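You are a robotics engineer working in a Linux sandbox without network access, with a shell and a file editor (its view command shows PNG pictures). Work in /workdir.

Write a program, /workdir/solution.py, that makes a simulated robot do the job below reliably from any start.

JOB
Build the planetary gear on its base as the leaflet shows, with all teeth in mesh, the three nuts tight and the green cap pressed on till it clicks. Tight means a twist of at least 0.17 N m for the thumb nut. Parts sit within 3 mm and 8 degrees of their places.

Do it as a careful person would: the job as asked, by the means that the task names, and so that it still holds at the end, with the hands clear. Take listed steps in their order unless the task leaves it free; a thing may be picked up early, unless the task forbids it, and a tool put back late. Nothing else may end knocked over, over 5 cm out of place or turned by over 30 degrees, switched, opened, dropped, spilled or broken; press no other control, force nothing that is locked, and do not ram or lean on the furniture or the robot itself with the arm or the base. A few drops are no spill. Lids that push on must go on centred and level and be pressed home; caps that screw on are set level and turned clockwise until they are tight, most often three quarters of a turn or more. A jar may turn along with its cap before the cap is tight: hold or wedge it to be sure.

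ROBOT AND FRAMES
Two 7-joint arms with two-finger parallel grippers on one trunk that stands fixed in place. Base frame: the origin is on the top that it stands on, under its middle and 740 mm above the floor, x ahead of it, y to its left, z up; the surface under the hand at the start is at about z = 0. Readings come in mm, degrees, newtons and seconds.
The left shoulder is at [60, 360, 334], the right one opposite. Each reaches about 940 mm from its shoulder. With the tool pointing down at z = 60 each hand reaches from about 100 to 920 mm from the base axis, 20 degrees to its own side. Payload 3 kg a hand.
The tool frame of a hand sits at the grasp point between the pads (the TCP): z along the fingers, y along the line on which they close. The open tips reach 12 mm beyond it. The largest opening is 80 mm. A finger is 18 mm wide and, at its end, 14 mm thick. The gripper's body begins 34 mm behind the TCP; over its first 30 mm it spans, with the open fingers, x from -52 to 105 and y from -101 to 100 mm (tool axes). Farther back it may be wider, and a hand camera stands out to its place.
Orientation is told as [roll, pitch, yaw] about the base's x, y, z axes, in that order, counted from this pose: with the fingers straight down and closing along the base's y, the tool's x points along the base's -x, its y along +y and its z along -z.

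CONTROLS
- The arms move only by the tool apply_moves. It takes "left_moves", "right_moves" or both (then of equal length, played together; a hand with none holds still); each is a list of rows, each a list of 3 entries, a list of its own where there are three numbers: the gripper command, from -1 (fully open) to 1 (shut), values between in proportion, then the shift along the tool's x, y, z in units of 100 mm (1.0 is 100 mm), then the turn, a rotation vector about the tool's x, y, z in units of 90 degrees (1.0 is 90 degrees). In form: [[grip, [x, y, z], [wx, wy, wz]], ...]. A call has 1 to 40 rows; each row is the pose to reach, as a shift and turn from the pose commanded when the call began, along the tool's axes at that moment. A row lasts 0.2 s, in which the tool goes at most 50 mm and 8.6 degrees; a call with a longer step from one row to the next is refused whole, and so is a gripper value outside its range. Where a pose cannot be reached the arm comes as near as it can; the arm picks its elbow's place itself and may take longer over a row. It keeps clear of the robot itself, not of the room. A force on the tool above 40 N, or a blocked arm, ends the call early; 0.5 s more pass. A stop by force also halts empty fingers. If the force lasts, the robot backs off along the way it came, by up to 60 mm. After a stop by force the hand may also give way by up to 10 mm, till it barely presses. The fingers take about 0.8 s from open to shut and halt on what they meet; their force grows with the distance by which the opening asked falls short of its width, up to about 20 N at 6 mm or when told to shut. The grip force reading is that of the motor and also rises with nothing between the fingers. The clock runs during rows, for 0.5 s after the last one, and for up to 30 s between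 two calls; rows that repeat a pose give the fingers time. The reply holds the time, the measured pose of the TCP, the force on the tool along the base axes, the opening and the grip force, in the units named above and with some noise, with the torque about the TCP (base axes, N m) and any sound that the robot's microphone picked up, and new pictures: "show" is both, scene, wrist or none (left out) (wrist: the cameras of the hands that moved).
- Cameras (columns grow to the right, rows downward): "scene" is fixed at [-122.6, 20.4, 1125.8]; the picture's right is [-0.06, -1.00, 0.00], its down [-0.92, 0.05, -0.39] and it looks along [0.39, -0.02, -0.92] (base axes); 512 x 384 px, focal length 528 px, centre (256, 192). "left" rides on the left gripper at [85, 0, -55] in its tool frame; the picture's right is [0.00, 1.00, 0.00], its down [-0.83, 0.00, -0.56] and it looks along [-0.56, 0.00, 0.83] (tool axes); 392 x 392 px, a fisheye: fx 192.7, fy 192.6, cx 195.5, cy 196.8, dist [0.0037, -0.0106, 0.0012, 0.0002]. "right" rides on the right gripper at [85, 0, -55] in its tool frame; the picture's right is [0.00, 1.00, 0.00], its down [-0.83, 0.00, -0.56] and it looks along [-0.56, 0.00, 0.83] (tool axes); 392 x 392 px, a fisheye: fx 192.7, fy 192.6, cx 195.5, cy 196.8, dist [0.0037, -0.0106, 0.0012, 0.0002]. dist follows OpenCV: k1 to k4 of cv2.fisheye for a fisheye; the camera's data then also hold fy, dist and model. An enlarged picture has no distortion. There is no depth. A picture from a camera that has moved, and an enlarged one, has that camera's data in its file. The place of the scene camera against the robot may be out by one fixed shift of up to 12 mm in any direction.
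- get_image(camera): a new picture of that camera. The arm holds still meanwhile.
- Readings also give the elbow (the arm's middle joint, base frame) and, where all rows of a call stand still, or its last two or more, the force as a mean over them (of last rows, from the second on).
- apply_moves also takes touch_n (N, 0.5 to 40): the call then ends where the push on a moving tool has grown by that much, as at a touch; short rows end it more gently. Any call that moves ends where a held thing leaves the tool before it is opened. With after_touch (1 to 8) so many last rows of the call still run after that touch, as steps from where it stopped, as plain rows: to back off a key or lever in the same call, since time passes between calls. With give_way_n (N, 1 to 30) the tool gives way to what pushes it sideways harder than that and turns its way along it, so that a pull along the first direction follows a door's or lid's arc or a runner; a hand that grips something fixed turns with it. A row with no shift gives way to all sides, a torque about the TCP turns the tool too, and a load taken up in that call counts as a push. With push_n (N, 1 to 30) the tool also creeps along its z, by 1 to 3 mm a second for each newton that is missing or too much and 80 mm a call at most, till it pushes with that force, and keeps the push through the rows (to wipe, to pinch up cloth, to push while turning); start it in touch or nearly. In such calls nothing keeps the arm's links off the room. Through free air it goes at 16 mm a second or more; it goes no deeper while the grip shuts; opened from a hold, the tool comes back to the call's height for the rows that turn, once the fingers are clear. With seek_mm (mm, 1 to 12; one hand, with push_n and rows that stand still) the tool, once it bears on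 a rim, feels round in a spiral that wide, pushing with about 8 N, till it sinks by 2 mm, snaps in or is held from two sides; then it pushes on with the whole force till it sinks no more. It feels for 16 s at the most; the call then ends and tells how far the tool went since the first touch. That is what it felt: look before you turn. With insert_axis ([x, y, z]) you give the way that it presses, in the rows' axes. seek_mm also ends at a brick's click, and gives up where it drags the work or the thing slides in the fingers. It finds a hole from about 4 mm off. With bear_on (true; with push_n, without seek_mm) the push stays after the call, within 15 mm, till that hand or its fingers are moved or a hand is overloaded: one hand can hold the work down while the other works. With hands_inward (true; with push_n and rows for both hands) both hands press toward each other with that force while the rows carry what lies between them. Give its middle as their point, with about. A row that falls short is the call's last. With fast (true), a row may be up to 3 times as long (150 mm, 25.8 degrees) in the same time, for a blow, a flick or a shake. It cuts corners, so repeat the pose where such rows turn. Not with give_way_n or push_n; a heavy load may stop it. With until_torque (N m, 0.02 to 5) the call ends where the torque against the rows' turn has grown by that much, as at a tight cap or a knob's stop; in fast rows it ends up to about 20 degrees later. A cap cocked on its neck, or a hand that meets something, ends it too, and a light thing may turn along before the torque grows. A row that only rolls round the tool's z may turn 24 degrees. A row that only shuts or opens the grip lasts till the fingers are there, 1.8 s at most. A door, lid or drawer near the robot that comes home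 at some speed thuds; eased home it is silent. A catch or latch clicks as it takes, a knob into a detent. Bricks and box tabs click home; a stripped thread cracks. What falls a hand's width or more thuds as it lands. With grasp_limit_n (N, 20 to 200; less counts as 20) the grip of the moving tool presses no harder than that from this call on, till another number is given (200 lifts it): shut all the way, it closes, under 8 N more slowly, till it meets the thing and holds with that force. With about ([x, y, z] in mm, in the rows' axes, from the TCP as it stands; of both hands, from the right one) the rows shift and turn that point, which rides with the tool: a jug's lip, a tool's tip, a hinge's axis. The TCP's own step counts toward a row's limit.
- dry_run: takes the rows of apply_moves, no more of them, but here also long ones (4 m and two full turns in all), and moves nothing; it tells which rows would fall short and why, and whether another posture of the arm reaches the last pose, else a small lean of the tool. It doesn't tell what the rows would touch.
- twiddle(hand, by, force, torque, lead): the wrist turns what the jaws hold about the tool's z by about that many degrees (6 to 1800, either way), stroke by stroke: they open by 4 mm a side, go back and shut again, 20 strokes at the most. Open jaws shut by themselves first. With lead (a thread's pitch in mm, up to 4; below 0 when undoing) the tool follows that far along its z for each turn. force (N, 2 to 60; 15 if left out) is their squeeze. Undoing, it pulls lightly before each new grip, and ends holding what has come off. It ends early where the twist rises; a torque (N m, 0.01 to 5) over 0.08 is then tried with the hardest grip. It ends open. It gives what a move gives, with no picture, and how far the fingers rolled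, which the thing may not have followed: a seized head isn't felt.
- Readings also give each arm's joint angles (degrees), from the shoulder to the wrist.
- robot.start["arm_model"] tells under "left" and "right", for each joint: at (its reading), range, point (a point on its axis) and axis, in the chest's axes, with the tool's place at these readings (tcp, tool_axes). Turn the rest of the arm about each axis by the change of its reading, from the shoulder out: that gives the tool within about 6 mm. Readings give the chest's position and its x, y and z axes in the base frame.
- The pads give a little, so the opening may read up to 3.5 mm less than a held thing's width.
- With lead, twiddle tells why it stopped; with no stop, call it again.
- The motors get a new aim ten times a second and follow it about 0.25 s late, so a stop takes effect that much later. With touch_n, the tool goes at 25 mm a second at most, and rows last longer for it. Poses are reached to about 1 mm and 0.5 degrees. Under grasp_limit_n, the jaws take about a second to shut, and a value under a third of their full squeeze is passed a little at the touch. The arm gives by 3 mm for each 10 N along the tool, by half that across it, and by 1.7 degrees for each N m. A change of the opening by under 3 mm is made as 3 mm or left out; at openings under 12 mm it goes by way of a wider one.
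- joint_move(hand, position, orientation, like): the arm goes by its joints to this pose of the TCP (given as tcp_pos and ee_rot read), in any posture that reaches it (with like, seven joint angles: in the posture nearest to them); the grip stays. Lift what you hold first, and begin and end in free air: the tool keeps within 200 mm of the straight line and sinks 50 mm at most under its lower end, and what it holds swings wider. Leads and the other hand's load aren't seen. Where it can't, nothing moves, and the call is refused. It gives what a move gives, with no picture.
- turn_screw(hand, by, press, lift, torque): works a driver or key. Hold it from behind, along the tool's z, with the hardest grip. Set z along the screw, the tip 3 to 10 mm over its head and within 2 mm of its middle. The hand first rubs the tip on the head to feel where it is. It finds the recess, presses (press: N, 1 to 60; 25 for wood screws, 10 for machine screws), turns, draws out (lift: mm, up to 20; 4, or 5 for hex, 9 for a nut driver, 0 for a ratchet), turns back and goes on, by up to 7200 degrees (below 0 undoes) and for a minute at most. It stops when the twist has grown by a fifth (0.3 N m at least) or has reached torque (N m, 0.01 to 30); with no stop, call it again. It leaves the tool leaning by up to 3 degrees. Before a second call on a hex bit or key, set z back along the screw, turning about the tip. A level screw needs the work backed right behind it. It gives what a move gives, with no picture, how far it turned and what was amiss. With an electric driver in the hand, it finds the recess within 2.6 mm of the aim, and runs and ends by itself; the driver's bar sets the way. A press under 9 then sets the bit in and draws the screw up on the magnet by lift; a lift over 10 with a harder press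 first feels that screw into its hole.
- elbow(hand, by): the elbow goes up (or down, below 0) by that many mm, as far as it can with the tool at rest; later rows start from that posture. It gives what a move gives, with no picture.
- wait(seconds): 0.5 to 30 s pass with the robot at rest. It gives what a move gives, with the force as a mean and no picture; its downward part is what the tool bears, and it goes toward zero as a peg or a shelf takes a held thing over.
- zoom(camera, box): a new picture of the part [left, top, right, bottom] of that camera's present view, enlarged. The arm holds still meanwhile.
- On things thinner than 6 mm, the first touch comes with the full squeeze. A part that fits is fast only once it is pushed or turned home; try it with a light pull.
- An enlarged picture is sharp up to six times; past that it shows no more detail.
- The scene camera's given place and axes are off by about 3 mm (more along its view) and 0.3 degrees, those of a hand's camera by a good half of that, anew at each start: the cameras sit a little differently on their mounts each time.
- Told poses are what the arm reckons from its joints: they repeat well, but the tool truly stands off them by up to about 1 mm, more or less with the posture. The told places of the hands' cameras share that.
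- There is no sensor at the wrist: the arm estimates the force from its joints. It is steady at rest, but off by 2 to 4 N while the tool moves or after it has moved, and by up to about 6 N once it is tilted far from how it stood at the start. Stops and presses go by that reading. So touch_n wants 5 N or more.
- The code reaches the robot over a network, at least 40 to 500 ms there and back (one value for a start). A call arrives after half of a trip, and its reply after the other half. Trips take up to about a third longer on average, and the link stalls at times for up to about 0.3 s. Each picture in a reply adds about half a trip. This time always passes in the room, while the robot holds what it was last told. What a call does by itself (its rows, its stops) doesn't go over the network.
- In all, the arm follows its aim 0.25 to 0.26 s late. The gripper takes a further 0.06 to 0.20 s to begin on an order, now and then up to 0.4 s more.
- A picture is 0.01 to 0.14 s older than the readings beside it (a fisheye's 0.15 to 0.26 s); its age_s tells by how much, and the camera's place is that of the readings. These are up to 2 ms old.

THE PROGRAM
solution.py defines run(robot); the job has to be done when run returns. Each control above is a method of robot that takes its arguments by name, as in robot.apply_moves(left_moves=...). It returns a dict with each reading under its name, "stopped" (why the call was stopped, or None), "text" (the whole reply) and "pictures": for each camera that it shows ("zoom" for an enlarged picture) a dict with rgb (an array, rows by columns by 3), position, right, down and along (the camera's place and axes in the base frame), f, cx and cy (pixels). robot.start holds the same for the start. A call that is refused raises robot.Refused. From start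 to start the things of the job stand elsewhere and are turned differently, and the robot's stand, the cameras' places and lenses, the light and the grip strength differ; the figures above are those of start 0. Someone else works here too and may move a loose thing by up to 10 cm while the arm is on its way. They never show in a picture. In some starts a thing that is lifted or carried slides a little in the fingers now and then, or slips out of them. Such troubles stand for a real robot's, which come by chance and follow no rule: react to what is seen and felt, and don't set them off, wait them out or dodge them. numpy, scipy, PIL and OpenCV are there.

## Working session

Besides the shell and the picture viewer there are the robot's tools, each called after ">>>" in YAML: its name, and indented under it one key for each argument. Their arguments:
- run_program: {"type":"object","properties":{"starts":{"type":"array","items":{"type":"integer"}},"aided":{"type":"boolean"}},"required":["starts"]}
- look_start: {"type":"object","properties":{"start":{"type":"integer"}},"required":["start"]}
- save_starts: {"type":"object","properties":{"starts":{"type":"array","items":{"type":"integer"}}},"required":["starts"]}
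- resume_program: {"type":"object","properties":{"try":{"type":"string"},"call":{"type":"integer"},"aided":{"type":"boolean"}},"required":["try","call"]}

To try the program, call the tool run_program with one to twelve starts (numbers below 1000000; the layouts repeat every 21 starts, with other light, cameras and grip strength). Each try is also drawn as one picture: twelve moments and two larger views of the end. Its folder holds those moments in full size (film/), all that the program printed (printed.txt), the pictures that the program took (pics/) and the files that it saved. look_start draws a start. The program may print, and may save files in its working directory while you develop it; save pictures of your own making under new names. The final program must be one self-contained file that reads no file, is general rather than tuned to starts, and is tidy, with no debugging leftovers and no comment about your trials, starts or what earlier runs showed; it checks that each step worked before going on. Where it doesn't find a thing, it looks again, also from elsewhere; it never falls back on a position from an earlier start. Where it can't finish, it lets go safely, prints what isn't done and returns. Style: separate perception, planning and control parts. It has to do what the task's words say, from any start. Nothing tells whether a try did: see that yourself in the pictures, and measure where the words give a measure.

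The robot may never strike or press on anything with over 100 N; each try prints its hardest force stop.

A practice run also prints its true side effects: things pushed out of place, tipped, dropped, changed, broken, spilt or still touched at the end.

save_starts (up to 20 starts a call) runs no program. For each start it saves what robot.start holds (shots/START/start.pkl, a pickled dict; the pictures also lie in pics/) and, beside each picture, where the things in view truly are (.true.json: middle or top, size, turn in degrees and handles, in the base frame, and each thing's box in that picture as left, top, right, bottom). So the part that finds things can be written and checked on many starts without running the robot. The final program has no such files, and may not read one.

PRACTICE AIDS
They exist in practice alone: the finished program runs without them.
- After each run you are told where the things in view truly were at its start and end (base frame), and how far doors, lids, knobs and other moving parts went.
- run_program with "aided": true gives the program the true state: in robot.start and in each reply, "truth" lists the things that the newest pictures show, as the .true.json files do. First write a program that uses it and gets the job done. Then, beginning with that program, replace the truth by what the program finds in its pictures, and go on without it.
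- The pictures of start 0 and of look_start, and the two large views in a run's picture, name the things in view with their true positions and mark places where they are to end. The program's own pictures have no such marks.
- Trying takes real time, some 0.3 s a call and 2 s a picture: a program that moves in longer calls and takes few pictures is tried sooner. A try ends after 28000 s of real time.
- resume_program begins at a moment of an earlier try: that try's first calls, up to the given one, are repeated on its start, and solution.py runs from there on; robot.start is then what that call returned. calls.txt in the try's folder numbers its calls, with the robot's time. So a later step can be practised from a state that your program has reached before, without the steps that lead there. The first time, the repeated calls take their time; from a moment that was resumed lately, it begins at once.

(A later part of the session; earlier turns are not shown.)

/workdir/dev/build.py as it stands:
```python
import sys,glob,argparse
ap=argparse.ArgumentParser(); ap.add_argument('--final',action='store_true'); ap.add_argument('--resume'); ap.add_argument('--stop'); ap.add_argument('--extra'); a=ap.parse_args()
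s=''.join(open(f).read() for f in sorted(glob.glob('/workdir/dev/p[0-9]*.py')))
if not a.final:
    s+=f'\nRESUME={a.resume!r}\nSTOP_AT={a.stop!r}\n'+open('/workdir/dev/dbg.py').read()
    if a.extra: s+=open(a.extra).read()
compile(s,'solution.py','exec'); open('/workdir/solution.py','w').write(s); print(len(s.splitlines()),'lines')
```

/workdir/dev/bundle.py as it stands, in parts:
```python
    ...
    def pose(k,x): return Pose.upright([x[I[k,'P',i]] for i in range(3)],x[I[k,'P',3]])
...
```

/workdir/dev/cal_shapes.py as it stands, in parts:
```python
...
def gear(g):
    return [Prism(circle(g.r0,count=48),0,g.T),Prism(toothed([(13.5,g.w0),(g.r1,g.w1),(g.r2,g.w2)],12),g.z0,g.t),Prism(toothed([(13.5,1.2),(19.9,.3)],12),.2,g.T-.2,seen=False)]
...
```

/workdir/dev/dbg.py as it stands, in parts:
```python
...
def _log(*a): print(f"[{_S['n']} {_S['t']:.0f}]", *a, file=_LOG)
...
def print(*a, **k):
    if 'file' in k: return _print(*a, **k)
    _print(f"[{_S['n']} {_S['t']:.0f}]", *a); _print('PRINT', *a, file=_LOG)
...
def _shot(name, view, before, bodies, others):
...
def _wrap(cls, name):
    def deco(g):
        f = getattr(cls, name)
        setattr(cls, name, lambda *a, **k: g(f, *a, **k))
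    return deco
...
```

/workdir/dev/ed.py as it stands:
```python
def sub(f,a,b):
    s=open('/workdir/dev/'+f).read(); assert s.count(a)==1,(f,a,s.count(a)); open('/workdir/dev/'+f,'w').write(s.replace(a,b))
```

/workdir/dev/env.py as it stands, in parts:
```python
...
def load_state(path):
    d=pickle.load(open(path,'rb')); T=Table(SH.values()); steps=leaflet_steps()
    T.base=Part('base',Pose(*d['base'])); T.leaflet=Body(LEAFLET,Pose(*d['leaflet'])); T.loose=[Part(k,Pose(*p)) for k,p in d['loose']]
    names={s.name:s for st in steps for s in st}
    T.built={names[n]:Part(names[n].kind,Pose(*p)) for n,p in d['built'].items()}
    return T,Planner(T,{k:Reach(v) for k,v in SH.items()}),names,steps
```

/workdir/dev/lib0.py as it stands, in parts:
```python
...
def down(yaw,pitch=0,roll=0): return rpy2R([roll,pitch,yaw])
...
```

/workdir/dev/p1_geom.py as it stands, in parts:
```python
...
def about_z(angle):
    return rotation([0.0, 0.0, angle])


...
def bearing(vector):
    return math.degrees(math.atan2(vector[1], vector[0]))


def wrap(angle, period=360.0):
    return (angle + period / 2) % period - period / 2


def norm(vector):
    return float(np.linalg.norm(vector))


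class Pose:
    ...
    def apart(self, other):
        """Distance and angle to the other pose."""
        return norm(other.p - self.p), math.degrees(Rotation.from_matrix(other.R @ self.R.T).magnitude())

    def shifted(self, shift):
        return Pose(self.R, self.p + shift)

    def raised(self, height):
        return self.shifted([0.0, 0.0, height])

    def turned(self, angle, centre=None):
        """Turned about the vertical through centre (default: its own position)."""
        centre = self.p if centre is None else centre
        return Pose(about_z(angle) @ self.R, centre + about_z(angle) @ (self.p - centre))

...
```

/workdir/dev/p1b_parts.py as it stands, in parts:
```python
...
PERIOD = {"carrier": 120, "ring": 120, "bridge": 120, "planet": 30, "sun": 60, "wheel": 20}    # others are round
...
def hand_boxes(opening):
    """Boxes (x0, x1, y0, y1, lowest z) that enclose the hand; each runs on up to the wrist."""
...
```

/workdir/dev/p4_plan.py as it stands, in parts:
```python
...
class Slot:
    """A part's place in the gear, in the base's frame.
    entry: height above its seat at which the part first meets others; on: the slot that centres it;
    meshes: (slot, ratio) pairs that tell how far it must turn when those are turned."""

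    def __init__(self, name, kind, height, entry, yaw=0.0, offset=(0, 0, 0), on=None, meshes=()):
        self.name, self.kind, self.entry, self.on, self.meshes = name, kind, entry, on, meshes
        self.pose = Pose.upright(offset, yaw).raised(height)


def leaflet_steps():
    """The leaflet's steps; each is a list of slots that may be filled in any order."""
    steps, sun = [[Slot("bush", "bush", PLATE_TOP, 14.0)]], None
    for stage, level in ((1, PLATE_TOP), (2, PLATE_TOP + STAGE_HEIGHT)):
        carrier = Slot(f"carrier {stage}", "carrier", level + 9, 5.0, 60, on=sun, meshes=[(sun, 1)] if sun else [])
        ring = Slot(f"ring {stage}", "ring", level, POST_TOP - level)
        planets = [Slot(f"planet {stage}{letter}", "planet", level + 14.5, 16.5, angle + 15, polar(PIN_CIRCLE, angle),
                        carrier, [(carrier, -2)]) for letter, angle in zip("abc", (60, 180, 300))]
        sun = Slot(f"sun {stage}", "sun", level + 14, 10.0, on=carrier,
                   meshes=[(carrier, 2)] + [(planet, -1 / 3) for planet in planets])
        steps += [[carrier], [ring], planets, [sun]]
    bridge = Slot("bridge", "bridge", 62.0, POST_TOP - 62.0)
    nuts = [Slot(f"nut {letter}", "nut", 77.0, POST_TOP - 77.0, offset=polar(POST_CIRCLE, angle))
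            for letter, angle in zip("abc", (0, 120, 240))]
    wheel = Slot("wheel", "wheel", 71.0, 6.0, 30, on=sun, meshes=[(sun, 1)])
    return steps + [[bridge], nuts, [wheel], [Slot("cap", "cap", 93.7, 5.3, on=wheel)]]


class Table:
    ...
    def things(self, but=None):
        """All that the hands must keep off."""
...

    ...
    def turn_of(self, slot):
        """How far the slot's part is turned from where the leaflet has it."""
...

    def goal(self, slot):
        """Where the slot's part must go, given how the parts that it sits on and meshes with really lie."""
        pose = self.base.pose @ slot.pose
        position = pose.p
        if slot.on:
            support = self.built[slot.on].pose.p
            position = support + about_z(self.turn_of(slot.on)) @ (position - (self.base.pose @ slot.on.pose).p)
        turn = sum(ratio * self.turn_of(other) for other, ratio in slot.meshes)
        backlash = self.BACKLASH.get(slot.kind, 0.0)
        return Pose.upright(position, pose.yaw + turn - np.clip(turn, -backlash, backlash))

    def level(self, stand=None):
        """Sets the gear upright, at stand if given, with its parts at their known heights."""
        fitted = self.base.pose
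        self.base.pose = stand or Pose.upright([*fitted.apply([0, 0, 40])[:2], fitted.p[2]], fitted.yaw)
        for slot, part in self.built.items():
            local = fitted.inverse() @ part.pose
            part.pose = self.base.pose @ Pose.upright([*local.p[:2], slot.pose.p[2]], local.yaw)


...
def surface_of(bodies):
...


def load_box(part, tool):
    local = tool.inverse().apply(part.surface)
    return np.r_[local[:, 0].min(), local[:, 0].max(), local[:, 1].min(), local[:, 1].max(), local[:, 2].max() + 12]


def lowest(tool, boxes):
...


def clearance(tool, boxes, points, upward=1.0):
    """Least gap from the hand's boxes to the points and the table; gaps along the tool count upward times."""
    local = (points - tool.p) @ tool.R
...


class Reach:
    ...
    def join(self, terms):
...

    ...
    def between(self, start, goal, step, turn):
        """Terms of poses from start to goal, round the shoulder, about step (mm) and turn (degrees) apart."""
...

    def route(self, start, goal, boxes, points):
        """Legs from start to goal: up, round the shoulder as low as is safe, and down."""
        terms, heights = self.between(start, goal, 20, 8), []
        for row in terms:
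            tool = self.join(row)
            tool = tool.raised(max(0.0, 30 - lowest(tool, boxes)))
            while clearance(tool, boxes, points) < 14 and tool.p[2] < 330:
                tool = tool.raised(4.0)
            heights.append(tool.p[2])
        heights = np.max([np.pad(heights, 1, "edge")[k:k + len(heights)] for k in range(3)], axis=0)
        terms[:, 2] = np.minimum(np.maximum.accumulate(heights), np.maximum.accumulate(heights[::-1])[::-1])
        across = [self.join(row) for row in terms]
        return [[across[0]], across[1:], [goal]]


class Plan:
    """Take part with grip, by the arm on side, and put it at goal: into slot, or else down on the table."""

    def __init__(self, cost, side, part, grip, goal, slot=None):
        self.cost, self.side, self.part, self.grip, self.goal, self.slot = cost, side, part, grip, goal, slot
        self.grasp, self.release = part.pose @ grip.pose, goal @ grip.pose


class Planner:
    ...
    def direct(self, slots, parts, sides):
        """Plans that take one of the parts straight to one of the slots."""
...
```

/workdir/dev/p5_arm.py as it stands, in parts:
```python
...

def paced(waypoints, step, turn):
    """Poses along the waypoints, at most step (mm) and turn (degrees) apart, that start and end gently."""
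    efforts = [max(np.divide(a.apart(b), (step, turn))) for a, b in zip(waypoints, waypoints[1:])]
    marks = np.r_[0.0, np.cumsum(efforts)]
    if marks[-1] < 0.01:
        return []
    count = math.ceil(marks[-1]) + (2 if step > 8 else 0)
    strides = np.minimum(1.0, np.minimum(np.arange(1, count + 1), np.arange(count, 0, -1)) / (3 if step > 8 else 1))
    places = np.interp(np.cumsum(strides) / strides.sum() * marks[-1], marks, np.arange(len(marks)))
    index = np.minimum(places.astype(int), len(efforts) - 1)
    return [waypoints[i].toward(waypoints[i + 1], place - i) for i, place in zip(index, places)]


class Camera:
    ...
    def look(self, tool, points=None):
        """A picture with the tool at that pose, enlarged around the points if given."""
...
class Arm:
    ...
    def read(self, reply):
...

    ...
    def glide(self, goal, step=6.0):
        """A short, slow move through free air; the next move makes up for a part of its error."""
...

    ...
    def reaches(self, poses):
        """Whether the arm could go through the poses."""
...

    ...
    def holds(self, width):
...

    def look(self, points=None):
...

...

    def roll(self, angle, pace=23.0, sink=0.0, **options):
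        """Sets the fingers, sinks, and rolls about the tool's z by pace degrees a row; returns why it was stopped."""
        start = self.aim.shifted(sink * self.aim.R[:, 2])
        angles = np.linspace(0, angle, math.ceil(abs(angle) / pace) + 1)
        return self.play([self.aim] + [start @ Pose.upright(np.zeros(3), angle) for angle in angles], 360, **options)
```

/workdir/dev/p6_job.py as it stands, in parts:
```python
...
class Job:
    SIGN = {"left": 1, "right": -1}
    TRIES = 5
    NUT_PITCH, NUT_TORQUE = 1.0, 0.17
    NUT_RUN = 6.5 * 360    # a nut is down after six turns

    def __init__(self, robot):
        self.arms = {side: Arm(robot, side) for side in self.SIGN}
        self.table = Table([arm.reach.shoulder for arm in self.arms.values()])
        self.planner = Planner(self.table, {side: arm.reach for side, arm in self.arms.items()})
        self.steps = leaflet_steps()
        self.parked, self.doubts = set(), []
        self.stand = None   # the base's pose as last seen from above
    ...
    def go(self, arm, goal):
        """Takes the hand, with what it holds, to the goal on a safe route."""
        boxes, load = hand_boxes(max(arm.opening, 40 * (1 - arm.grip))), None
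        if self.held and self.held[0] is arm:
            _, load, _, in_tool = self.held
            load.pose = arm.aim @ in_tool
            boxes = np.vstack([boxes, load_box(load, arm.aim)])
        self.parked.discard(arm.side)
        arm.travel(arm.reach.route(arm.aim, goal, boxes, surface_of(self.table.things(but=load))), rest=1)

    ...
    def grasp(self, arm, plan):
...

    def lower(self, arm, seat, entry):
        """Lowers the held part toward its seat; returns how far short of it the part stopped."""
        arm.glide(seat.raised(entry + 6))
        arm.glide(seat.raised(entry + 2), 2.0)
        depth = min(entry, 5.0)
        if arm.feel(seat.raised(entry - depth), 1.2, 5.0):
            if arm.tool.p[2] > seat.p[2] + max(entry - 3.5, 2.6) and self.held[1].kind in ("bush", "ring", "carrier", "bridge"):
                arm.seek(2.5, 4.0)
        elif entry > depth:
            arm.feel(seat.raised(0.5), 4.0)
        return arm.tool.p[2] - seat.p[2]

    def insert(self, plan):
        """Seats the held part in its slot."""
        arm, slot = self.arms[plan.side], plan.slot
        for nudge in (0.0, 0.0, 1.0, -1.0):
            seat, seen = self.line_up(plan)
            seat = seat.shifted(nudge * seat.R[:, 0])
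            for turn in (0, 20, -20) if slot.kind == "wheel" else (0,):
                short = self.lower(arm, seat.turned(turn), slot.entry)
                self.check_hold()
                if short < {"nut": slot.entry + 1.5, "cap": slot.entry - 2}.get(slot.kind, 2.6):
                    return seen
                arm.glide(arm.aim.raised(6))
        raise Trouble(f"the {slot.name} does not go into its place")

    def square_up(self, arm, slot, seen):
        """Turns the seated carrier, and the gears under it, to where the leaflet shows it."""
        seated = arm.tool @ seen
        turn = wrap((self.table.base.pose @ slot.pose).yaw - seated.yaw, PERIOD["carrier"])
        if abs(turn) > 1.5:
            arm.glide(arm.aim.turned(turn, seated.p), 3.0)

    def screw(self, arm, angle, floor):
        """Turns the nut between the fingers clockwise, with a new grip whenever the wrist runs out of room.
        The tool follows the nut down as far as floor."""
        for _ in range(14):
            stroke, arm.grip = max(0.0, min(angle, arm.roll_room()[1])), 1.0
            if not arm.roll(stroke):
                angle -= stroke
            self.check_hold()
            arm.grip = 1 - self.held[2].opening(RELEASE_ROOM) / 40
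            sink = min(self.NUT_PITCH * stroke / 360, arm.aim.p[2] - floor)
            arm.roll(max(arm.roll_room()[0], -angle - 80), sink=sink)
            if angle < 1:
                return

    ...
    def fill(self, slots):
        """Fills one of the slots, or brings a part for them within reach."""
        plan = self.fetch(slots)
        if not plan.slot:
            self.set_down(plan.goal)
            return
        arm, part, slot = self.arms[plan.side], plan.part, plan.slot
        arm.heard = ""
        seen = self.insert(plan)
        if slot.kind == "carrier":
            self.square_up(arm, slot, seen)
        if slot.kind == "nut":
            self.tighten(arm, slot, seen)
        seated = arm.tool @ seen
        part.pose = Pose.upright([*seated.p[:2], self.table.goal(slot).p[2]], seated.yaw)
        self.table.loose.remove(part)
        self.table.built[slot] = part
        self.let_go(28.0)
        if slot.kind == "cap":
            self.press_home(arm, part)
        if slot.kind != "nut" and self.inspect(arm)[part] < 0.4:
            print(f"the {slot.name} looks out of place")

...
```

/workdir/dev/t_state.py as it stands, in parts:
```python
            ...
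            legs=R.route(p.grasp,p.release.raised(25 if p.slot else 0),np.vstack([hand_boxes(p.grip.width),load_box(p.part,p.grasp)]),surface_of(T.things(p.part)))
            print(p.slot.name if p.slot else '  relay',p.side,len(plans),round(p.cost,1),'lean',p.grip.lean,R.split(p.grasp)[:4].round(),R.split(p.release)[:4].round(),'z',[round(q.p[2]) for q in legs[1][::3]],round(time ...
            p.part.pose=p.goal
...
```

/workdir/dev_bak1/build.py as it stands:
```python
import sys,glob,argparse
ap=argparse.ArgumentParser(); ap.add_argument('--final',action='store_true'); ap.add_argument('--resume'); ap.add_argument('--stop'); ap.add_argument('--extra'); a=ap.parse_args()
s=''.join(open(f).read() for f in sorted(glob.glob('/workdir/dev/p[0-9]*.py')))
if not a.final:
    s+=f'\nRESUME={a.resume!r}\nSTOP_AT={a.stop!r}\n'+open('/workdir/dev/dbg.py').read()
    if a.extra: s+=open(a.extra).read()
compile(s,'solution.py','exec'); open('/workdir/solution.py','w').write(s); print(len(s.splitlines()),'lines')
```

```bash
cd /workdir/dev; python3 - <<'E'
from ed import sub
f='p4_plan.py'
sub(f,'on: the slot that centres it;','on: the slots that centre it;')
sub(f,'offset=(0, 0, 0), on=None, meshes=()','offset=(0, 0, 0), on=(), meshes=()')
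sub(f,'''        carrier = Slot(f"carrier {stage}", "carrier", level + 9, 5.0, 60, on=sun, meshes=[(sun, 1)] if sun else [])
''','''        below = [sun] if sun else []
        carrier = Slot(f"carrier {stage}", "carrier", level + 9, 5.0, 60, on=below, meshes=[(s, 1) for s in below])
''')
sub(f,'carrier, [(carrier, -2)])','[carrier], [(carrier, -2)])')
sub(f,'10.0, on=carrier,','10.0, on=[carrier],')
sub(f,'30, on=sun, meshes','30, on=[sun, bridge], meshes')
sub(f,'5.3, on=wheel)','5.3, on=[wheel])')
sub(f,'''        position = pose.p
        if slot.on:
            support = self.built[slot.on].pose.p
            position = support + about_z(self.turn_of(slot.on)) @ (position - (self.base.pose @ slot.on.pose).p)
''','''        position = np.mean([self.built[on].pose.p + about_z(self.turn_of(on)) @ (pose.p - (self.base.pose @ on.pose).p)
                            for on in slot.on] or [pose.p], axis=0)
''')
sub(f,'''    def level(self, stand=None):''','''    def axis(self):
        """A point on the axis that the rings give the gear."""
        return np.mean([part.pose.p for part in self.built.values() if part.kind == "ring"] or [self.base.pose.p], axis=0)

    def level(self, stand=None):''')
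sub(f,'local[:, 2].max() + 12]','local[:, 2].max() + 5]')
sub(f,'''    def route(self, start, goal, boxes, points):
        """Legs from start to goal: up, round the shoulder as low as is safe, and down."""
        terms, heights = self.between(start, goal, 20, 8), []
''','''    def route(self, start, goal, boxes, points, low=False):
        """Legs from start to goal: up, round the shoulder (if low, no higher than is needed), and down."""
        terms, heights = self.between(start, goal, 20, 8), []
        if low:
            terms[1:-1, 2] = terms[:, 2].min()
''')
f='p5_arm.py'
sub(f,'''def paced(waypoints, step, turn):
    """Poses along the waypoints, at most step (mm) and turn (degrees) apart, that start and end gently."""''','''def eased(strides, ramp):
    """Shares of a way that is so many full strides long; the first and last ramp strides are shorter."""
    count = math.ceil(strides) + ramp
    lengths = np.minimum(1.0, np.minimum(np.arange(1, count + 1), np.arange(count, 0, -1)) / (ramp + 1))
    return np.cumsum(lengths) / lengths.sum()


def paced(waypoints, step, turn):
    """Poses along the waypoints, at most step (mm) and turn (degrees) apart, that start and end gently."""''')
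sub(f,'''    count = math.ceil(marks[-1]) + (2 if step > 8 else 0)
    strides = np.minimum(1.0, np.minimum(np.arange(1, count + 1), np.arange(count, 0, -1)) / (3 if step > 8 else 1))
    places = np.interp(np.cumsum(strides) / strides.sum() * marks[-1], marks, np.arange(len(marks)))
''','''    places = np.interp(eased(marks[-1], 2 if step > 8 else 0) * marks[-1], marks, np.arange(len(marks)))
''')
sub(f,'''        angles = np.linspace(0, angle, math.ceil(abs(angle) / pace) + 1)
''','''        angles = np.r_[0.0, angle * eased(abs(angle) / pace, 2)]
''')
sub(f,'pace=23.0, sink','pace=22.0, sink')
f='p6_job.py'
sub(f,"surface_of(self.table.things(but=load))), rest=1)","surface_of(self.table.things(but=load)), bool(load)), rest=1)")
sub(f,'''    def lower(self, arm, seat, entry):''','''    def lower(self, arm, seat, entry, seek):''')
sub(f,'''            if arm.tool.p[2] > seat.p[2] + max(entry - 3.5, 2.6) and self.held[1].kind in ("bush", "ring", "carrier", "bridge"):
''','''            if seek and arm.tool.p[2] > seat.p[2] + max(entry - 3.5, 2.6):
''')
sub(f,'''        for nudge in (0.0, 0.0, 1.0, -1.0):
''','''        for attempt, nudge in enumerate((0.0, 0.0, 1.0, -1.0)):
''')
sub(f,'''self.lower(arm, seat.turned(turn), slot.entry)''','''self.lower(arm, seat.turned(turn), slot.entry, attempt > 0 and slot.kind in self.FIRMLY_HELD)''')
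sub(f,'''    TRIES = 5
''','''    TRIES = 5
    FIRMLY_HELD = ("bush", "ring", "carrier", "bridge", "wheel")    # these may feel for their way in
''')
sub(f,'''        """Turns the seated carrier, and the gears under it, to where the leaflet shows it."""
        seated = arm.tool @ seen
        turn = wrap((self.table.base.pose @ slot.pose).yaw - seated.yaw, PERIOD["carrier"])
        if abs(turn) > 1.5:
            arm.glide(arm.aim.turned(turn, seated.p), 3.0)
''','''        """Takes up the gears' play: moves a seated sun or carrier to the axis, and turns a carrier as in the leaflet."""
        seated = arm.tool @ seen
        turn = wrap((self.table.base.pose @ slot.pose).yaw - seated.yaw, PERIOD["carrier"]) * (slot.kind == "carrier")
        shift = (self.table.axis() - seated.p) * [1, 1, 0] * bool(slot.on)
        if abs(turn) > 1.5 or norm(shift) > 0.9:
            arm.glide(arm.tool.turned(turn, seated.p).shifted(shift), 3.0)
''')
sub(f,'''        if slot.kind == "carrier":
            self.square_up''','''        if slot.kind in ("carrier", "sun"):
            self.square_up''')
sub(f,'''            if not arm.roll(stroke):
                angle -= stroke
''','''            brisk = np.clip(angle - 250, 0, stroke)
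            if not any(arm.roll(share, pace) for share, pace in ((brisk, 22.0), (stroke - brisk, 8.0)) if share > 1):
                angle -= stroke
''')
sub(f,'''        The tool follows the nut down as far as floor."""''','''        The tool follows the nut down as far as floor, and slows down near the end."""''')
E
cat > /tmp/x5.py <<'E'

import os as _os
LAUNCH=_time.time()
def _two_views(job,arm,spot,tag):
    arm.grip=-1.0
    if arm.aim.p[2]<170: job.go(arm,arm.aim.raised(170-arm.aim.p[2]))
    for wrist in (-50,40):
        off=spot-arm.reach.shoulder
        job.go(arm,arm.reach.join([np.clip(norm(off[:2]),330,560),bearing(off),190,wrist-30*arm.reach.sign,0,0,0]))
        _shot(tag,arm.look(),[],[],[])
@_wrap(Job,'fill')
def _(f,self,slots):
    _log('WALL',round((_time.time()-LAUNCH)/60,1),'cpu',round(_time.process_time())); f(self,slots)
@_wrap(Job,'recover')
def _(f,self):
    if self.held and not self.held[0].holds(self.held[2].width):
        arm,part=self.held[:2]; self.held=None
        _log('NATURAL DROP',part.kind,'tool',arm.tool.p,'picked at',part.pose.p)
        _two_views(self,arm,arm.tool.p*[1,1,0],'drop_'+part.kind)
    f(self)
E
python3 build.py --extra /tmp/x5.py; cat > /tmp/t1.py <<'E'
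import sys; sys.path.insert(0,'/workdir/dev')
from env import *
print(eased(0.3,2),eased(5.2,2),eased(3,0), np.diff(np.r_[0,274*eased(274/22,2)]).round(1), np.diff(np.r_[0,eased(0,2)]))
for f in sorted(glob.glob('/workdir/runs/016_start13/S*.pkl')):
    T,P,names,steps=load_state(f)
    slots=next([s for s in st if s not in T.built] for st in steps if any(s not in T.built for s in st))
    plans=P.direct(slots,[p for p in T.loose if p.kind==slots[0].kind],['left','right'])
    if not plans: print(f[-9:],'no direct'); continue
    p=plans[0]; boxes=np.vstack([hand_boxes(p.grip.width),load_box(p.part,p.grasp)])
    legs=P.reaches[p.side].route(p.grasp,p.release.raised(p.slot.entry+21),boxes,surface_of(T.things(but=p.part)),True)
    print(f[-9:],slots[0].name,p.goal.p,T.axis()[:2],[round(q.p[2]-p.grasp.p[2]) for l in legs for q in l])
E
python3 /tmp/t1.py
```

```text
1825 lines
[0.25 0.75 1.  ] [0.06 0.17 0.33 0.5  0.67 0.83 0.94 1.  ] [0.33 0.67 1.  ] [ 7.  14.1 21.1 21.1 21.1 21.1 21.1 21.1 21.1 21.1 21.1 21.1 21.1 14.1  7. ] [0.5 0.5]
S0010.pkl bush [295.1   -9.23  13.98] [295.1   -9.23] [28, 28, 36, 36, 36, 36, 56, 56, 56, 56, 56, 56, 56, 57, 57, 49]
S0033.pkl carrier 1 [294.77  -9.6   23.19] [294.77  -9.6 ] [34, 34, 34, 50, 50, 106, 106, 106, 106, 106, 106, 49]
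S0057.pkl ring 1 [295.11  -9.4   13.66] [295.11  -9.4 ] [101, 101, 101, 101, 101, 101, 101, 101, 101, 101, 111, 111, 111]
S0083.pkl planet 1a [313.61 -40.47  28.67] [295.69  -9.35] [26, 26, 26, 26, 26, 26, 26, 26, 26, 26, 26, 26, 26, 26, 46, 50, 50, 58, 66, 66, 66]
S0109.pkl planet 1a [258.96  -8.68  28.51] [295.44  -9.03] [26, 26, 34, 38, 38, 38, 38, 102, 102, 102, 102, 102, 102, 66, 66]
S0132.pkl no direct
S0148.pkl planet 1b [258.69  -9.46  28.75] [294.69  -9.15] [26, 26, 26, 26, 26, 26, 26, 26, 26, 26, 34, 34, 34, 34, 46, 46, 50, 58, 58, 58, 58, 66, 66, 66]
S0171.pkl sun 1 [295.1   -9.15  28.33] [294.79  -8.66] [26, 26, 26, 26, 26, 26, 26, 26, 26, 38, 38, 38, 50, 58, 58, 58, 58, 59, 59, 59]
S0194.pkl carrier 2 [296.01  -8.54  48.1 ] [295.55  -8.58] [54, 54, 62, 62, 74, 106, 106, 106, 106, 106, 74]
S0216.pkl ring 2 [294.92  -9.29  39.73] [294.87  -8.78] [45, 45, 45, 73, 101, 101, 101, 101, 101, 101, 101, 101, 101, 112, 112, 112]
S0241.pkl no direct
S0255.pkl planet 2a [314.16 -40.59  53.65] [295.27  -9.31] [26, 26, 26, 26, 26, 46, 78, 78, 82, 82, 91, 91, 91]
S0278.pkl no direct
S0292.pkl planet 2a [313.68  21.55  53.84] [294.87  -9.26] [26, 26, 38, 38, 38, 38, 38, 38, 38, 38, 38, 38, 38, 38, 38, 38, 38, 38, 38, 38, 46, 46, 46, 78, 102, 102, 102, 102, 102, 91]
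S0315.pkl no direct
S0331.pkl planet 2b [260.28  -8.59  53.86] [295.56  -8.92] [26, 26, 26, 26, 26, 26, 26, 26, 26, 26, 26, 26, 26, 30, 46, 46, 78, 82, 82, 82, 82, 91, 91, 91]
S0354.pkl sun 2 [296.86  -9.12  53.56] [295.62  -8.93] [26, 26, 26, 26, 26, 26, 26, 26, 26, 26, 26, 26, 26, 26, 26, 26, 26, 38, 38, 38, 78, 86, 86, 86, 86, 86, 85]
S0379.pkl bridge [295.32  -9.22  64.18] [295.69  -9.  ] [21, 21, 21, 49, 69, 81, 81, 81, 81, 81, 81, 97, 97, 97, 97, 97, 97, 97, 111, 111, 111]
S0409.pkl nut a [368.78  -9.38  79.18] [295.12  -9.16] [31, 31, 31, 31, 31, 31, 31, 31, 95, 107, 115, 115, 115, 111, 111, 111, 111, 111, 111, 111, 111, 111, 111, 111, 111, 111, 111]
S0448.pkl nut b [257.33  53.79  78.84] [295.36  -9.49] [31, 31, 31, 31, 31, 31, 31, 31, 31, 31, 31, 31, 31, 31, 31, 31, 55, 55, 75, 99, 107, 111, 111, 111]
S0489.pkl nut c [257.19 -72.95  79.35] [295.35  -9.03] [31, 31, 31, 59, 83, 103, 111, 111, 111, 111, 111, 111, 111, 111, 111, 111, 111]
S0530.pkl wheel [295.63  -8.88  72.87] [295.39  -9.31] [82, 122, 174, 174, 198, 198, 198, 186, 154, 134, 114, 114, 114, 114, 114, 114, 114, 114, 114, 114, 114, 114, 100]
S0607.pkl wheel [296.28  -8.78  73.28] [295.76  -8.81] [34, 114, 114, 114, 114, 114, 114, 114, 114, 114, 100]
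S0638.pkl cap [295.92  -9.15  95.95] [295.33  -9.07] [30, 30, 30, 30, 30, 30, 30, 30, 30, 30, 30, 30, 30, 30, 30, 30, 30, 30, 54, 54, 66, 74, 82, 110, 118, 118, 122, 122, 122]
```

```bash
cd /workdir/dev; python3 - <<'E'
s=open('p4_plan.py').read()
a=s.index('    def route(self'); b=s.index('class Plan:')
s=s[:a]+'''    def raised_clear(self, terms, boxes, points):
        """The terms, raised to a gentle arch on which the boxes keep clear of the points."""
        heights = []
        for row in terms:
            tool = self.join(row)
            tool = tool.raised(max(0.0, 30 - lowest(tool, boxes)))
            while clearance(tool, boxes, points) < 14 and tool.p[2] < 330:
                tool = tool.raised(4.0)
            heights.append(tool.p[2])
        steps = np.abs(np.subtract.outer(np.arange(len(terms)), np.arange(len(terms))))
        heights = (heights - 22.0 * np.maximum(steps - 1, 0)).max(1)
        arch = np.minimum(np.maximum.accumulate(heights), np.maximum.accumulate(heights[::-1])[::-1])
        return np.c_[terms[:, :2], arch, terms[:, 3:]]

    def route(self, start, goal, boxes, points, loaded):
        """Legs from start to goal: up, round the shoulder, and down. A load goes the lowest of a few ways."""
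        terms, bows = self.between(start, goal, 20, 8), [0.0]
        if loaded:
            terms[1:-1, 2], bows = terms[:, 2].min(), np.array([0.0, -0.12, 0.12, -0.25]) * start.apart(goal)[0]
        ways = []
        for bow in bows:
            bowed = terms[:, 0] + bow * np.sin(np.linspace(0, np.pi, len(terms)))
            distances = np.clip(bowed, np.minimum(terms[:, 0], 340), np.maximum(terms[:, 0], 540))
            way = self.raised_clear(np.c_[distances, terms[:, 1:]], boxes, points)
            ways.append((way[:, 2].mean() + abs(bow) / 50, [self.join(row) for row in way]))
        across = min(ways, key=lambda way: way[0])[1]
        return [[across[0]], across[1:], [goal]]


'''+s[b:]
open('p4_plan.py','w').write(s)
E
python3 - <<'E'
s=open('/tmp/t1.py').read().replace("legs=P.re","t0=time.time(); legs=P.re").replace("p.goal.p,T.axis()[:2]","round(time.time()-t0,1)")
open('/tmp/t1.py','w').write(s)
E
python3 /tmp/t1.py; python3 build.py --extra /tmp/x5.py
```

```text
[0.25 0.75 1.  ] [0.06 0.17 0.33 0.5  0.67 0.83 0.94 1.  ] [0.33 0.67 1.  ] [ 7.  14.1 21.1 21.1 21.1 21.1 21.1 21.1 21.1 21.1 21.1 21.1 21.1 14.1  7. ] [0.5 0.5]
S0010.pkl bush 0.2 [28, 28, 28, 28, 36, 36, 36, 36, 36, 36, 36, 36, 52, 57, 57, 49]
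S0033.pkl carrier 1 0.3 [34, 34, 50, 50, 72, 94, 106, 106, 106, 106, 106, 49]
S0057.pkl ring 1 0.4 [101, 101, 101, 101, 101, 101, 101, 101, 101, 101, 111, 111, 111]
S0083.pkl planet 1a 0.2 [26, 26, 26, 26, 26, 26, 26, 26, 26, 26, 26, 26, 26, 30, 30, 42, 50, 58, 66, 66, 66]
S0109.pkl planet 1a 0.5 [26, 26, 34, 38, 38, 38, 38, 58, 80, 102, 102, 102, 102, 102, 66]
S0132.pkl no direct
S0148.pkl planet 1b 0.4 [26, 26, 26, 26, 26, 26, 26, 26, 26, 26, 34, 34, 34, 34, 46, 46, 50, 58, 58, 58, 58, 66, 66, 66]
S0171.pkl sun 1 0.4 [26, 26, 26, 26, 26, 26, 26, 26, 26, 38, 38, 38, 50, 58, 58, 58, 58, 59, 59, 59]
S0194.pkl carrier 2 0.5 [54, 54, 62, 62, 84, 106, 106, 106, 106, 106, 74]
S0216.pkl ring 2 0.7 [45, 45, 45, 57, 79, 101, 101, 101, 101, 101, 101, 101, 101, 112, 112, 112]
S0241.pkl no direct
S0255.pkl planet 2a 0.5 [26, 26, 26, 26, 30, 46, 66, 78, 82, 82, 91, 91, 91]
S0278.pkl no direct
S0292.pkl planet 2a 0.7 [26, 26, 38, 38, 38, 38, 38, 38, 38, 38, 38, 38, 38, 38, 38, 38, 38, 38, 38, 38, 38, 46, 56, 78, 82, 82, 82, 91, 91, 91]
S0315.pkl no direct
S0331.pkl planet 2b 0.7 [26, 26, 26, 26, 26, 26, 26, 26, 26, 26, 26, 26, 26, 30, 46, 56, 78, 82, 82, 82, 82, 91, 91, 91]
S0354.pkl sun 2 0.6 [26, 26, 26, 26, 26, 26, 26, 26, 26, 26, 26, 26, 26, 26, 26, 26, 26, 38, 38, 56, 78, 86, 86, 86, 86, 86, 85]
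S0379.pkl bridge 1.2 [21, 21, 21, 21, 21, 21, 21, 21, 25, 47, 69, 77, 77, 97, 97, 97, 97, 97, 111, 111, 111]
S0409.pkl nut a 0.9 [31, 31, 31, 31, 31, 31, 31, 31, 31, 31, 31, 31, 31, 31, 31, 31, 31, 31, 35, 43, 55, 75, 91, 107, 111, 111, 111]
S0448.pkl nut b 0.6 [31, 31, 31, 31, 31, 31, 31, 31, 31, 31, 31, 31, 31, 31, 31, 33, 55, 55, 77, 99, 107, 111, 111, 111]
S0489.pkl nut c 1.6 [37, 59, 59, 59, 75, 75, 83, 91, 95, 95, 95, 95, 95, 107, 111, 111, 111]
S0530.pkl wheel 1.7 [52, 74, 74, 74, 74, 74, 74, 74, 74, 74, 74, 74, 74, 74, 82, 90, 92, 114, 114, 114, 114, 100, 100]
S0607.pkl wheel 1.1 [68, 90, 98, 98, 98, 98, 114, 114, 114, 100, 100]
S0638.pkl cap 1.1 [30, 30, 30, 30, 30, 30, 30, 30, 30, 30, 30, 30, 30, 30, 30, 30, 30, 32, 54, 54, 66, 74, 88, 110, 118, 118, 122, 122, 122]
1837 lines
```

>>> run_program:
  starts: [23,24,25,26,27,28,29,31,32,36,38,39]

```text
start 23: the simulator could not run this start; take another

start 24: the simulator could not run this start; take another

start 25: the program ran to its end; ended at 205 s after 100 calls; force stops 0; side effects: none; picture: runs/017_start25/film.png
truly, at the start (base frame, mm): bronze bush middle [515.0, 205.0, 5.0], turned -120.0 degrees; planet carrier middle [363.0, 35.0, 11.0], turned -96.0 degrees; ring gear middle [200.0, 86.0, 13.0], turned -73.0 degrees; planet gear middle [313.0, 246.0, 9.0], turned -109.0 degrees; planet gear middle [275.0, 336.0, 9.0], turned -102.0 degrees; sun gear middle [450.0, 229.0, 12.0], turned -62.0 degrees; planet carrier middle [322.0, -265.0, 11.0], turned -112.0 degrees; ring gear middle [139.0, -188.0, 13.0], turned -60.0 degrees; planet gear middle [195.0, -448.0, 9.0], turned -95.0 degrees; planet gear middle [345.0, -420.0, 9.0], turned -86.0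 degrees; planet gear middle [148.0, -558.0, 9.0], turned -94.0 degrees; sun gear middle [366.0, -554.0, 12.0], turned -67.0 degrees; top bridge middle [482.0, -415.0, 8.0], turned -81.0 degrees; white handwheel middle [377.0, 135.0, 14.0], turned -90.0 degrees; thumb nut middle [424.0, -70.0, 7.0], turned -78.0 degrees; thumb nut middle [362.0, 307.0, 7.0], turned -91.0 degrees
truly, at the end (base frame, mm): bronze bush middle [295.0, -110.0, 19.0], turned 180.0 degrees; planet carrier middle [319.0, -1.0, 18.0], turned -117.0 degrees; ring gear middle [200.0, 86.0, 13.0], turned -73.0 degrees; planet gear middle [155.0, 232.0, 9.0], turned -71.0 degrees; planet gear middle [313.0, 246.0, 9.0], turned -109.0 degrees; planet gear middle [275.0, 336.0, 9.0], turned -102.0 degrees; sun gear middle [450.0, 229.0, 12.0], turned -62.0 degrees; planet carrier middle [322.0, -265.0, 11.0], turned -112.0 degrees; ring gear middle [139.0, -188.0, 13.0], turned -60.0 degrees; planet gear middle [195.0, -448.0, 9.0], turned -95.0 degrees; planet gear middle [345.0, -420.0, 9.0], turned -86.0 degrees; planet gear middle [148.0, -558.0, 9.0], turned -94.0 degrees; sun gear middle [366.0, -554.0, 12.0], turned -67.0 degrees; top bridge middle [482.0, -415.0, 8.0], turned -81.0 degrees; white handwheel middle [377.0, 135.0, 14.0], turned -90.0 degrees; thumb nut middle [424.0, -70.0, 7.0], turned -78.0 degrees
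[47 76] Trouble: the left arm was stopped: stopped in row 9 (left hand): the held thing left the tool; the commanded pose is now the measured one.
[62 111] Trouble: the carrier is not where it was.
[73 139] Trouble: the carrier is not where it was.
[85 167] Trouble: the carrier is not where it was.
[97 196] Trouble: the carrier is not where it was.
[100 205] Not done: stopped because the carrier is not where it was; not built in: carrier 1, ring 1, planet 1a, planet 1b, planet 1c, sun 1, carrier 2, ring 2, planet 2a, planet 2b, planet 2c, sun 2, bridge, nut a, nut b, nut c, wheel, cap.

start 26: the simulator could not run this start; take another

start 27: the simulator could not run this start; take another

start 28: the simulator could not run this start; take another

start 29: the program ran to its end; ended at 1140 s after 626 calls; force stops 0; side effects: none; picture: runs/017_start29/film.png
truly, at the start (base frame, mm): bronze bush middle [470.0, 121.0, 5.0], turned -100.0 degrees; planet carrier middle [381.0, 98.0, 11.0], turned -98.0 degrees; ring gear middle [150.0, 104.0, 13.0], turned -90.0 degrees; planet gear middle [284.0, 157.0, 9.0], turned -123.0 degrees; planet gear middle [314.0, 229.0, 9.0], turned -101.0 degrees; planet gear middle [287.0, 314.0, 9.0], turned -87.0 degrees; sun gear middle [381.0, 250.0, 12.0], turned -97.0 degrees; planet carrier middle [437.0, -250.0, 11.0], turned -80.0 degrees; ring gear middle [272.0, -340.0, 13.0], turned -85.0 degrees; planet gear middle [133.0, -447.0, 9.0], turned -76.0 degrees; planet gear middle [351.0, -470.0, 9.0], turned -84.0 degrees; planet gear middle [296.0, -580.0, 9.0], turned -84.0 degrees; sun gear middle [359.0, -532.0, 12.0], turned -99.0 degrees; top bridge middle [482.0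, -431.0, 8.0], turned -91.0 degrees; white handwheel middle [459.0, 244.0, 14.0], turned -89.0 degrees; thumb nut middle [473.0, -134.0, 7.0], turned -87.0 degrees
truly, at the end (base frame, mm): ring gear middle [290.0, -102.0, 27.0], turned 30.0 degrees; planet gear middle [259.0, -109.0, 38.0], turned -105.0 degrees; planet gear middle [313.0, -79.0, 63.0], turned -105.0 degrees; planet gear middle [259.0, -110.0, 63.0], turned -75.0 degrees; sun gear middle [295.0, -110.0, 66.0], turned -90.0 degrees; planet carrier middle [286.0, -110.0, 59.0], turned -90.0 degrees; ring gear middle [304.0, -110.0, 51.0], turned -90.0 degrees; planet gear middle [313.0, -141.0, 63.0], turned -44.0 degrees; top bridge middle [314.0, -110.0, 72.0], turned -90.0 degrees; white handwheel middle [459.0, 244.0, 14.0], turned -89.0 degrees; thumb nut middle [258.0, -174.0, 86.0], turned 164.0 degrees; thumb nut middle [258.0, -46.0, 86.0], turned -91.0 degrees; thumb nut middle [369.0, -110.0, 86.0], turned -110.0 degrees; green centre cap middle [512.0, 302.0, 8.0], turned -70.0 degrees; green supply tray middle [300.0, 765.0, 7.0], turned -90.0 degrees
[115 171] Trouble: the fingers missed the planet.
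[497 768] Trouble: the nut slipped out of the fingers.
[549 916] Trouble: no nut is within reach.
[555 928] Trouble: no nut is within reach.
[598 1015] Trouble: the nut slipped out of the fingers.
[625 1125] Trouble: no nut is within reach.
[626 1140] Not done: stopped because no nut is within reach; not built in: nut c, wheel, cap.

start 31: the program ran to its end; ended at 820 s after 507 calls; force stops 0; side effects: none; picture: runs/017_start31/film.png
truly, at the start (base frame, mm): bronze bush middle [435.0, 197.0, 5.0], turned -65.0 degrees; planet carrier middle [319.0, 212.0, 11.0], turned -63.0 degrees; ring gear middle [177.0, 190.0, 13.0], turned -91.0 degrees; planet gear middle [251.0, 352.0, 9.0], turned -120.0 degrees; planet gear middle [350.0, 360.0, 9.0], turned -109.0 degrees; planet gear middle [169.0, 427.0, 9.0], turned -86.0 degrees; sun gear middle [501.0, 271.0, 12.0], turned -92.0 degrees; planet carrier middle [428.0, -108.0, 11.0], turned -105.0 degrees; ring gear middle [270.0, -183.0, 13.0], turned -83.0 degrees; planet gear middle [247.0, -302.0, 9.0], turned -89.0 degrees; planet gear middle [314.0, -344.0, 9.0], turned -103.0 degrees; planet gear middle [363.0, -441.0, 9.0], turned -116.0 degrees; sun gear middle [502.0, -464.0, 12.0], turned -117.0 degrees; top bridge middle [506.0, -327.0, 8.0], turned -98.0 degrees; white handwheel middle [501.0, 354.0, 14.0], turned -71.0 degrees; thumb nut middle [410.0, 31.0, 7.0], turned -122.0 degrees
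truly, at the end (base frame, mm): ring gear middle [304.0, -10.0, 51.0], turned -89.0 degrees; planet gear middle [312.0, 21.0, 63.0], turned -134.0 degrees; planet gear middle [259.0, -11.0, 63.0], turned -106.0 degrees; sun gear middle [296.0, -10.0, 66.0], turned -88.0 degrees; planet carrier middle [286.0, -10.0, 59.0], turned -89.0 degrees; ring gear middle [304.0, -10.0, 27.0], turned -90.0 degrees; planet gear middle [313.0, -41.0, 63.0], turned -76.0 degrees; planet gear middle [314.0, -41.0, 38.0], turned -75.0 degrees; planet gear middle [259.0, -11.0, 38.0], turned -107.0 degrees; sun gear middle [295.0, -10.0, 41.0], turned -89.0 degrees; top bridge middle [313.0, -10.0, 72.0], turned -90.0 degrees; white handwheel middle [501.0, 354.0, 14.0], turned -71.0 degrees; thumb nut middle [410.0, 31.0, 7.0], turned -122.0 degrees; thumb nut middle [369.0, -10.0, 86.0], turned -110.0 degrees; thumb nut middle [258.0, -74.0, 86.0], turned -129.0 degrees; green centre cap middle [424.0, 409.0, 8.0], turned -96.0 degrees
[487 772] Trouble: no nut is within reach.
[493 786] Trouble: no nut is within reach.
[497 793] Trouble: no nut is within reach.
[501 800] Trouble: no nut is within reach.
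[505 807] Trouble: no nut is within reach.
[507 820] Not done: stopped because no nut is within reach; not built in: nut b, wheel, cap.

start 32: the simulator could not run this start; take another

start 36: the simulator could not run this start; take another

start 38: the simulator could not run this start; take another

start 39: the program ran to its end; ended at 1245 s after 688 calls; force stops 0; side effects: none; picture: runs/017_start39/film.png
truly, at the start (base frame, mm): bronze bush middle [478.0, 289.0, 5.0], turned -109.0 degrees; planet carrier middle [401.0, 208.0, 11.0], turned -97.0 degrees; ring gear middle [192.0, 222.0, 13.0], turned -90.0 degrees; planet gear middle [180.0, 343.0, 9.0], turned -63.0 degrees; planet gear middle [409.0, 298.0, 9.0], turned -76.0 degrees; planet gear middle [254.0, 450.0, 9.0], turned -119.0 degrees; sun gear middle [312.0, 229.0, 12.0], turned -108.0 degrees; planet carrier middle [407.0, -132.0, 11.0], turned -85.0 degrees; ring gear middle [179.0, -132.0, 13.0], turned -103.0 degrees; planet gear middle [228.0, -347.0, 9.0], turned -91.0 degrees; planet gear middle [308.0, -311.0, 9.0], turned -104.0 degrees; planet gear middle [177.0, -449.0, 9.0], turned -115.0 degrees; sun gear middle [376.0, -473.0, 12.0], turned -117.0 degrees; top bridge middle [438.0, -328.0, 8.0], turned -87.0 degrees; white handwheel middle [540.0, 254.0, 14.0], turned -91.0 degrees; thumb nut middle [313.0, 106.0, 7.0], turned -122.0 degrees
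truly, at the end (base frame, mm): planet carrier middle [286.0, -10.0, 34.0], turned -90.0 degrees; ring gear middle [304.0, -9.0, 51.0], turned -90.0 degrees; planet gear middle [259.0, -10.0, 63.0], turned -45.0 degrees; planet gear middle [314.0, 21.0, 38.0], turned -76.0 degrees; planet gear middle [259.0, -10.0, 38.0], turned -135.0 degrees; sun gear middle [294.0, -10.0, 66.0], turned -150.0 degrees; planet carrier middle [287.0, -9.0, 59.0], turned -90.0 degrees; ring gear middle [291.0, -3.0, 27.0], turned 30.0 degrees; planet gear middle [313.0, -41.0, 63.0], turned -104.0 degrees; planet gear middle [313.0, -41.0, 38.0], turned -76.0 degrees; planet gear middle [313.0, 22.0, 63.0], turned -74.0 degrees; sun gear middle [295.0, -10.0, 41.0], turned -90.0 degrees; top bridge middle [314.0, -9.0, 72.0], turned -90.0 degrees; white handwheel middle [294.0, -10.0, 87.0], turned -90.0 degrees; thumb nut middle [258.0, 54.0, 86.0], turned -146.0 degrees; thumb nut middle [369.0, -10.0, 86.0], turned -132.0 degrees
[372 579] Trouble: the left arm was stopped: fell short.
[395 622] Trouble: the fingers missed the sun.
[688 1245] The gear is built.
```

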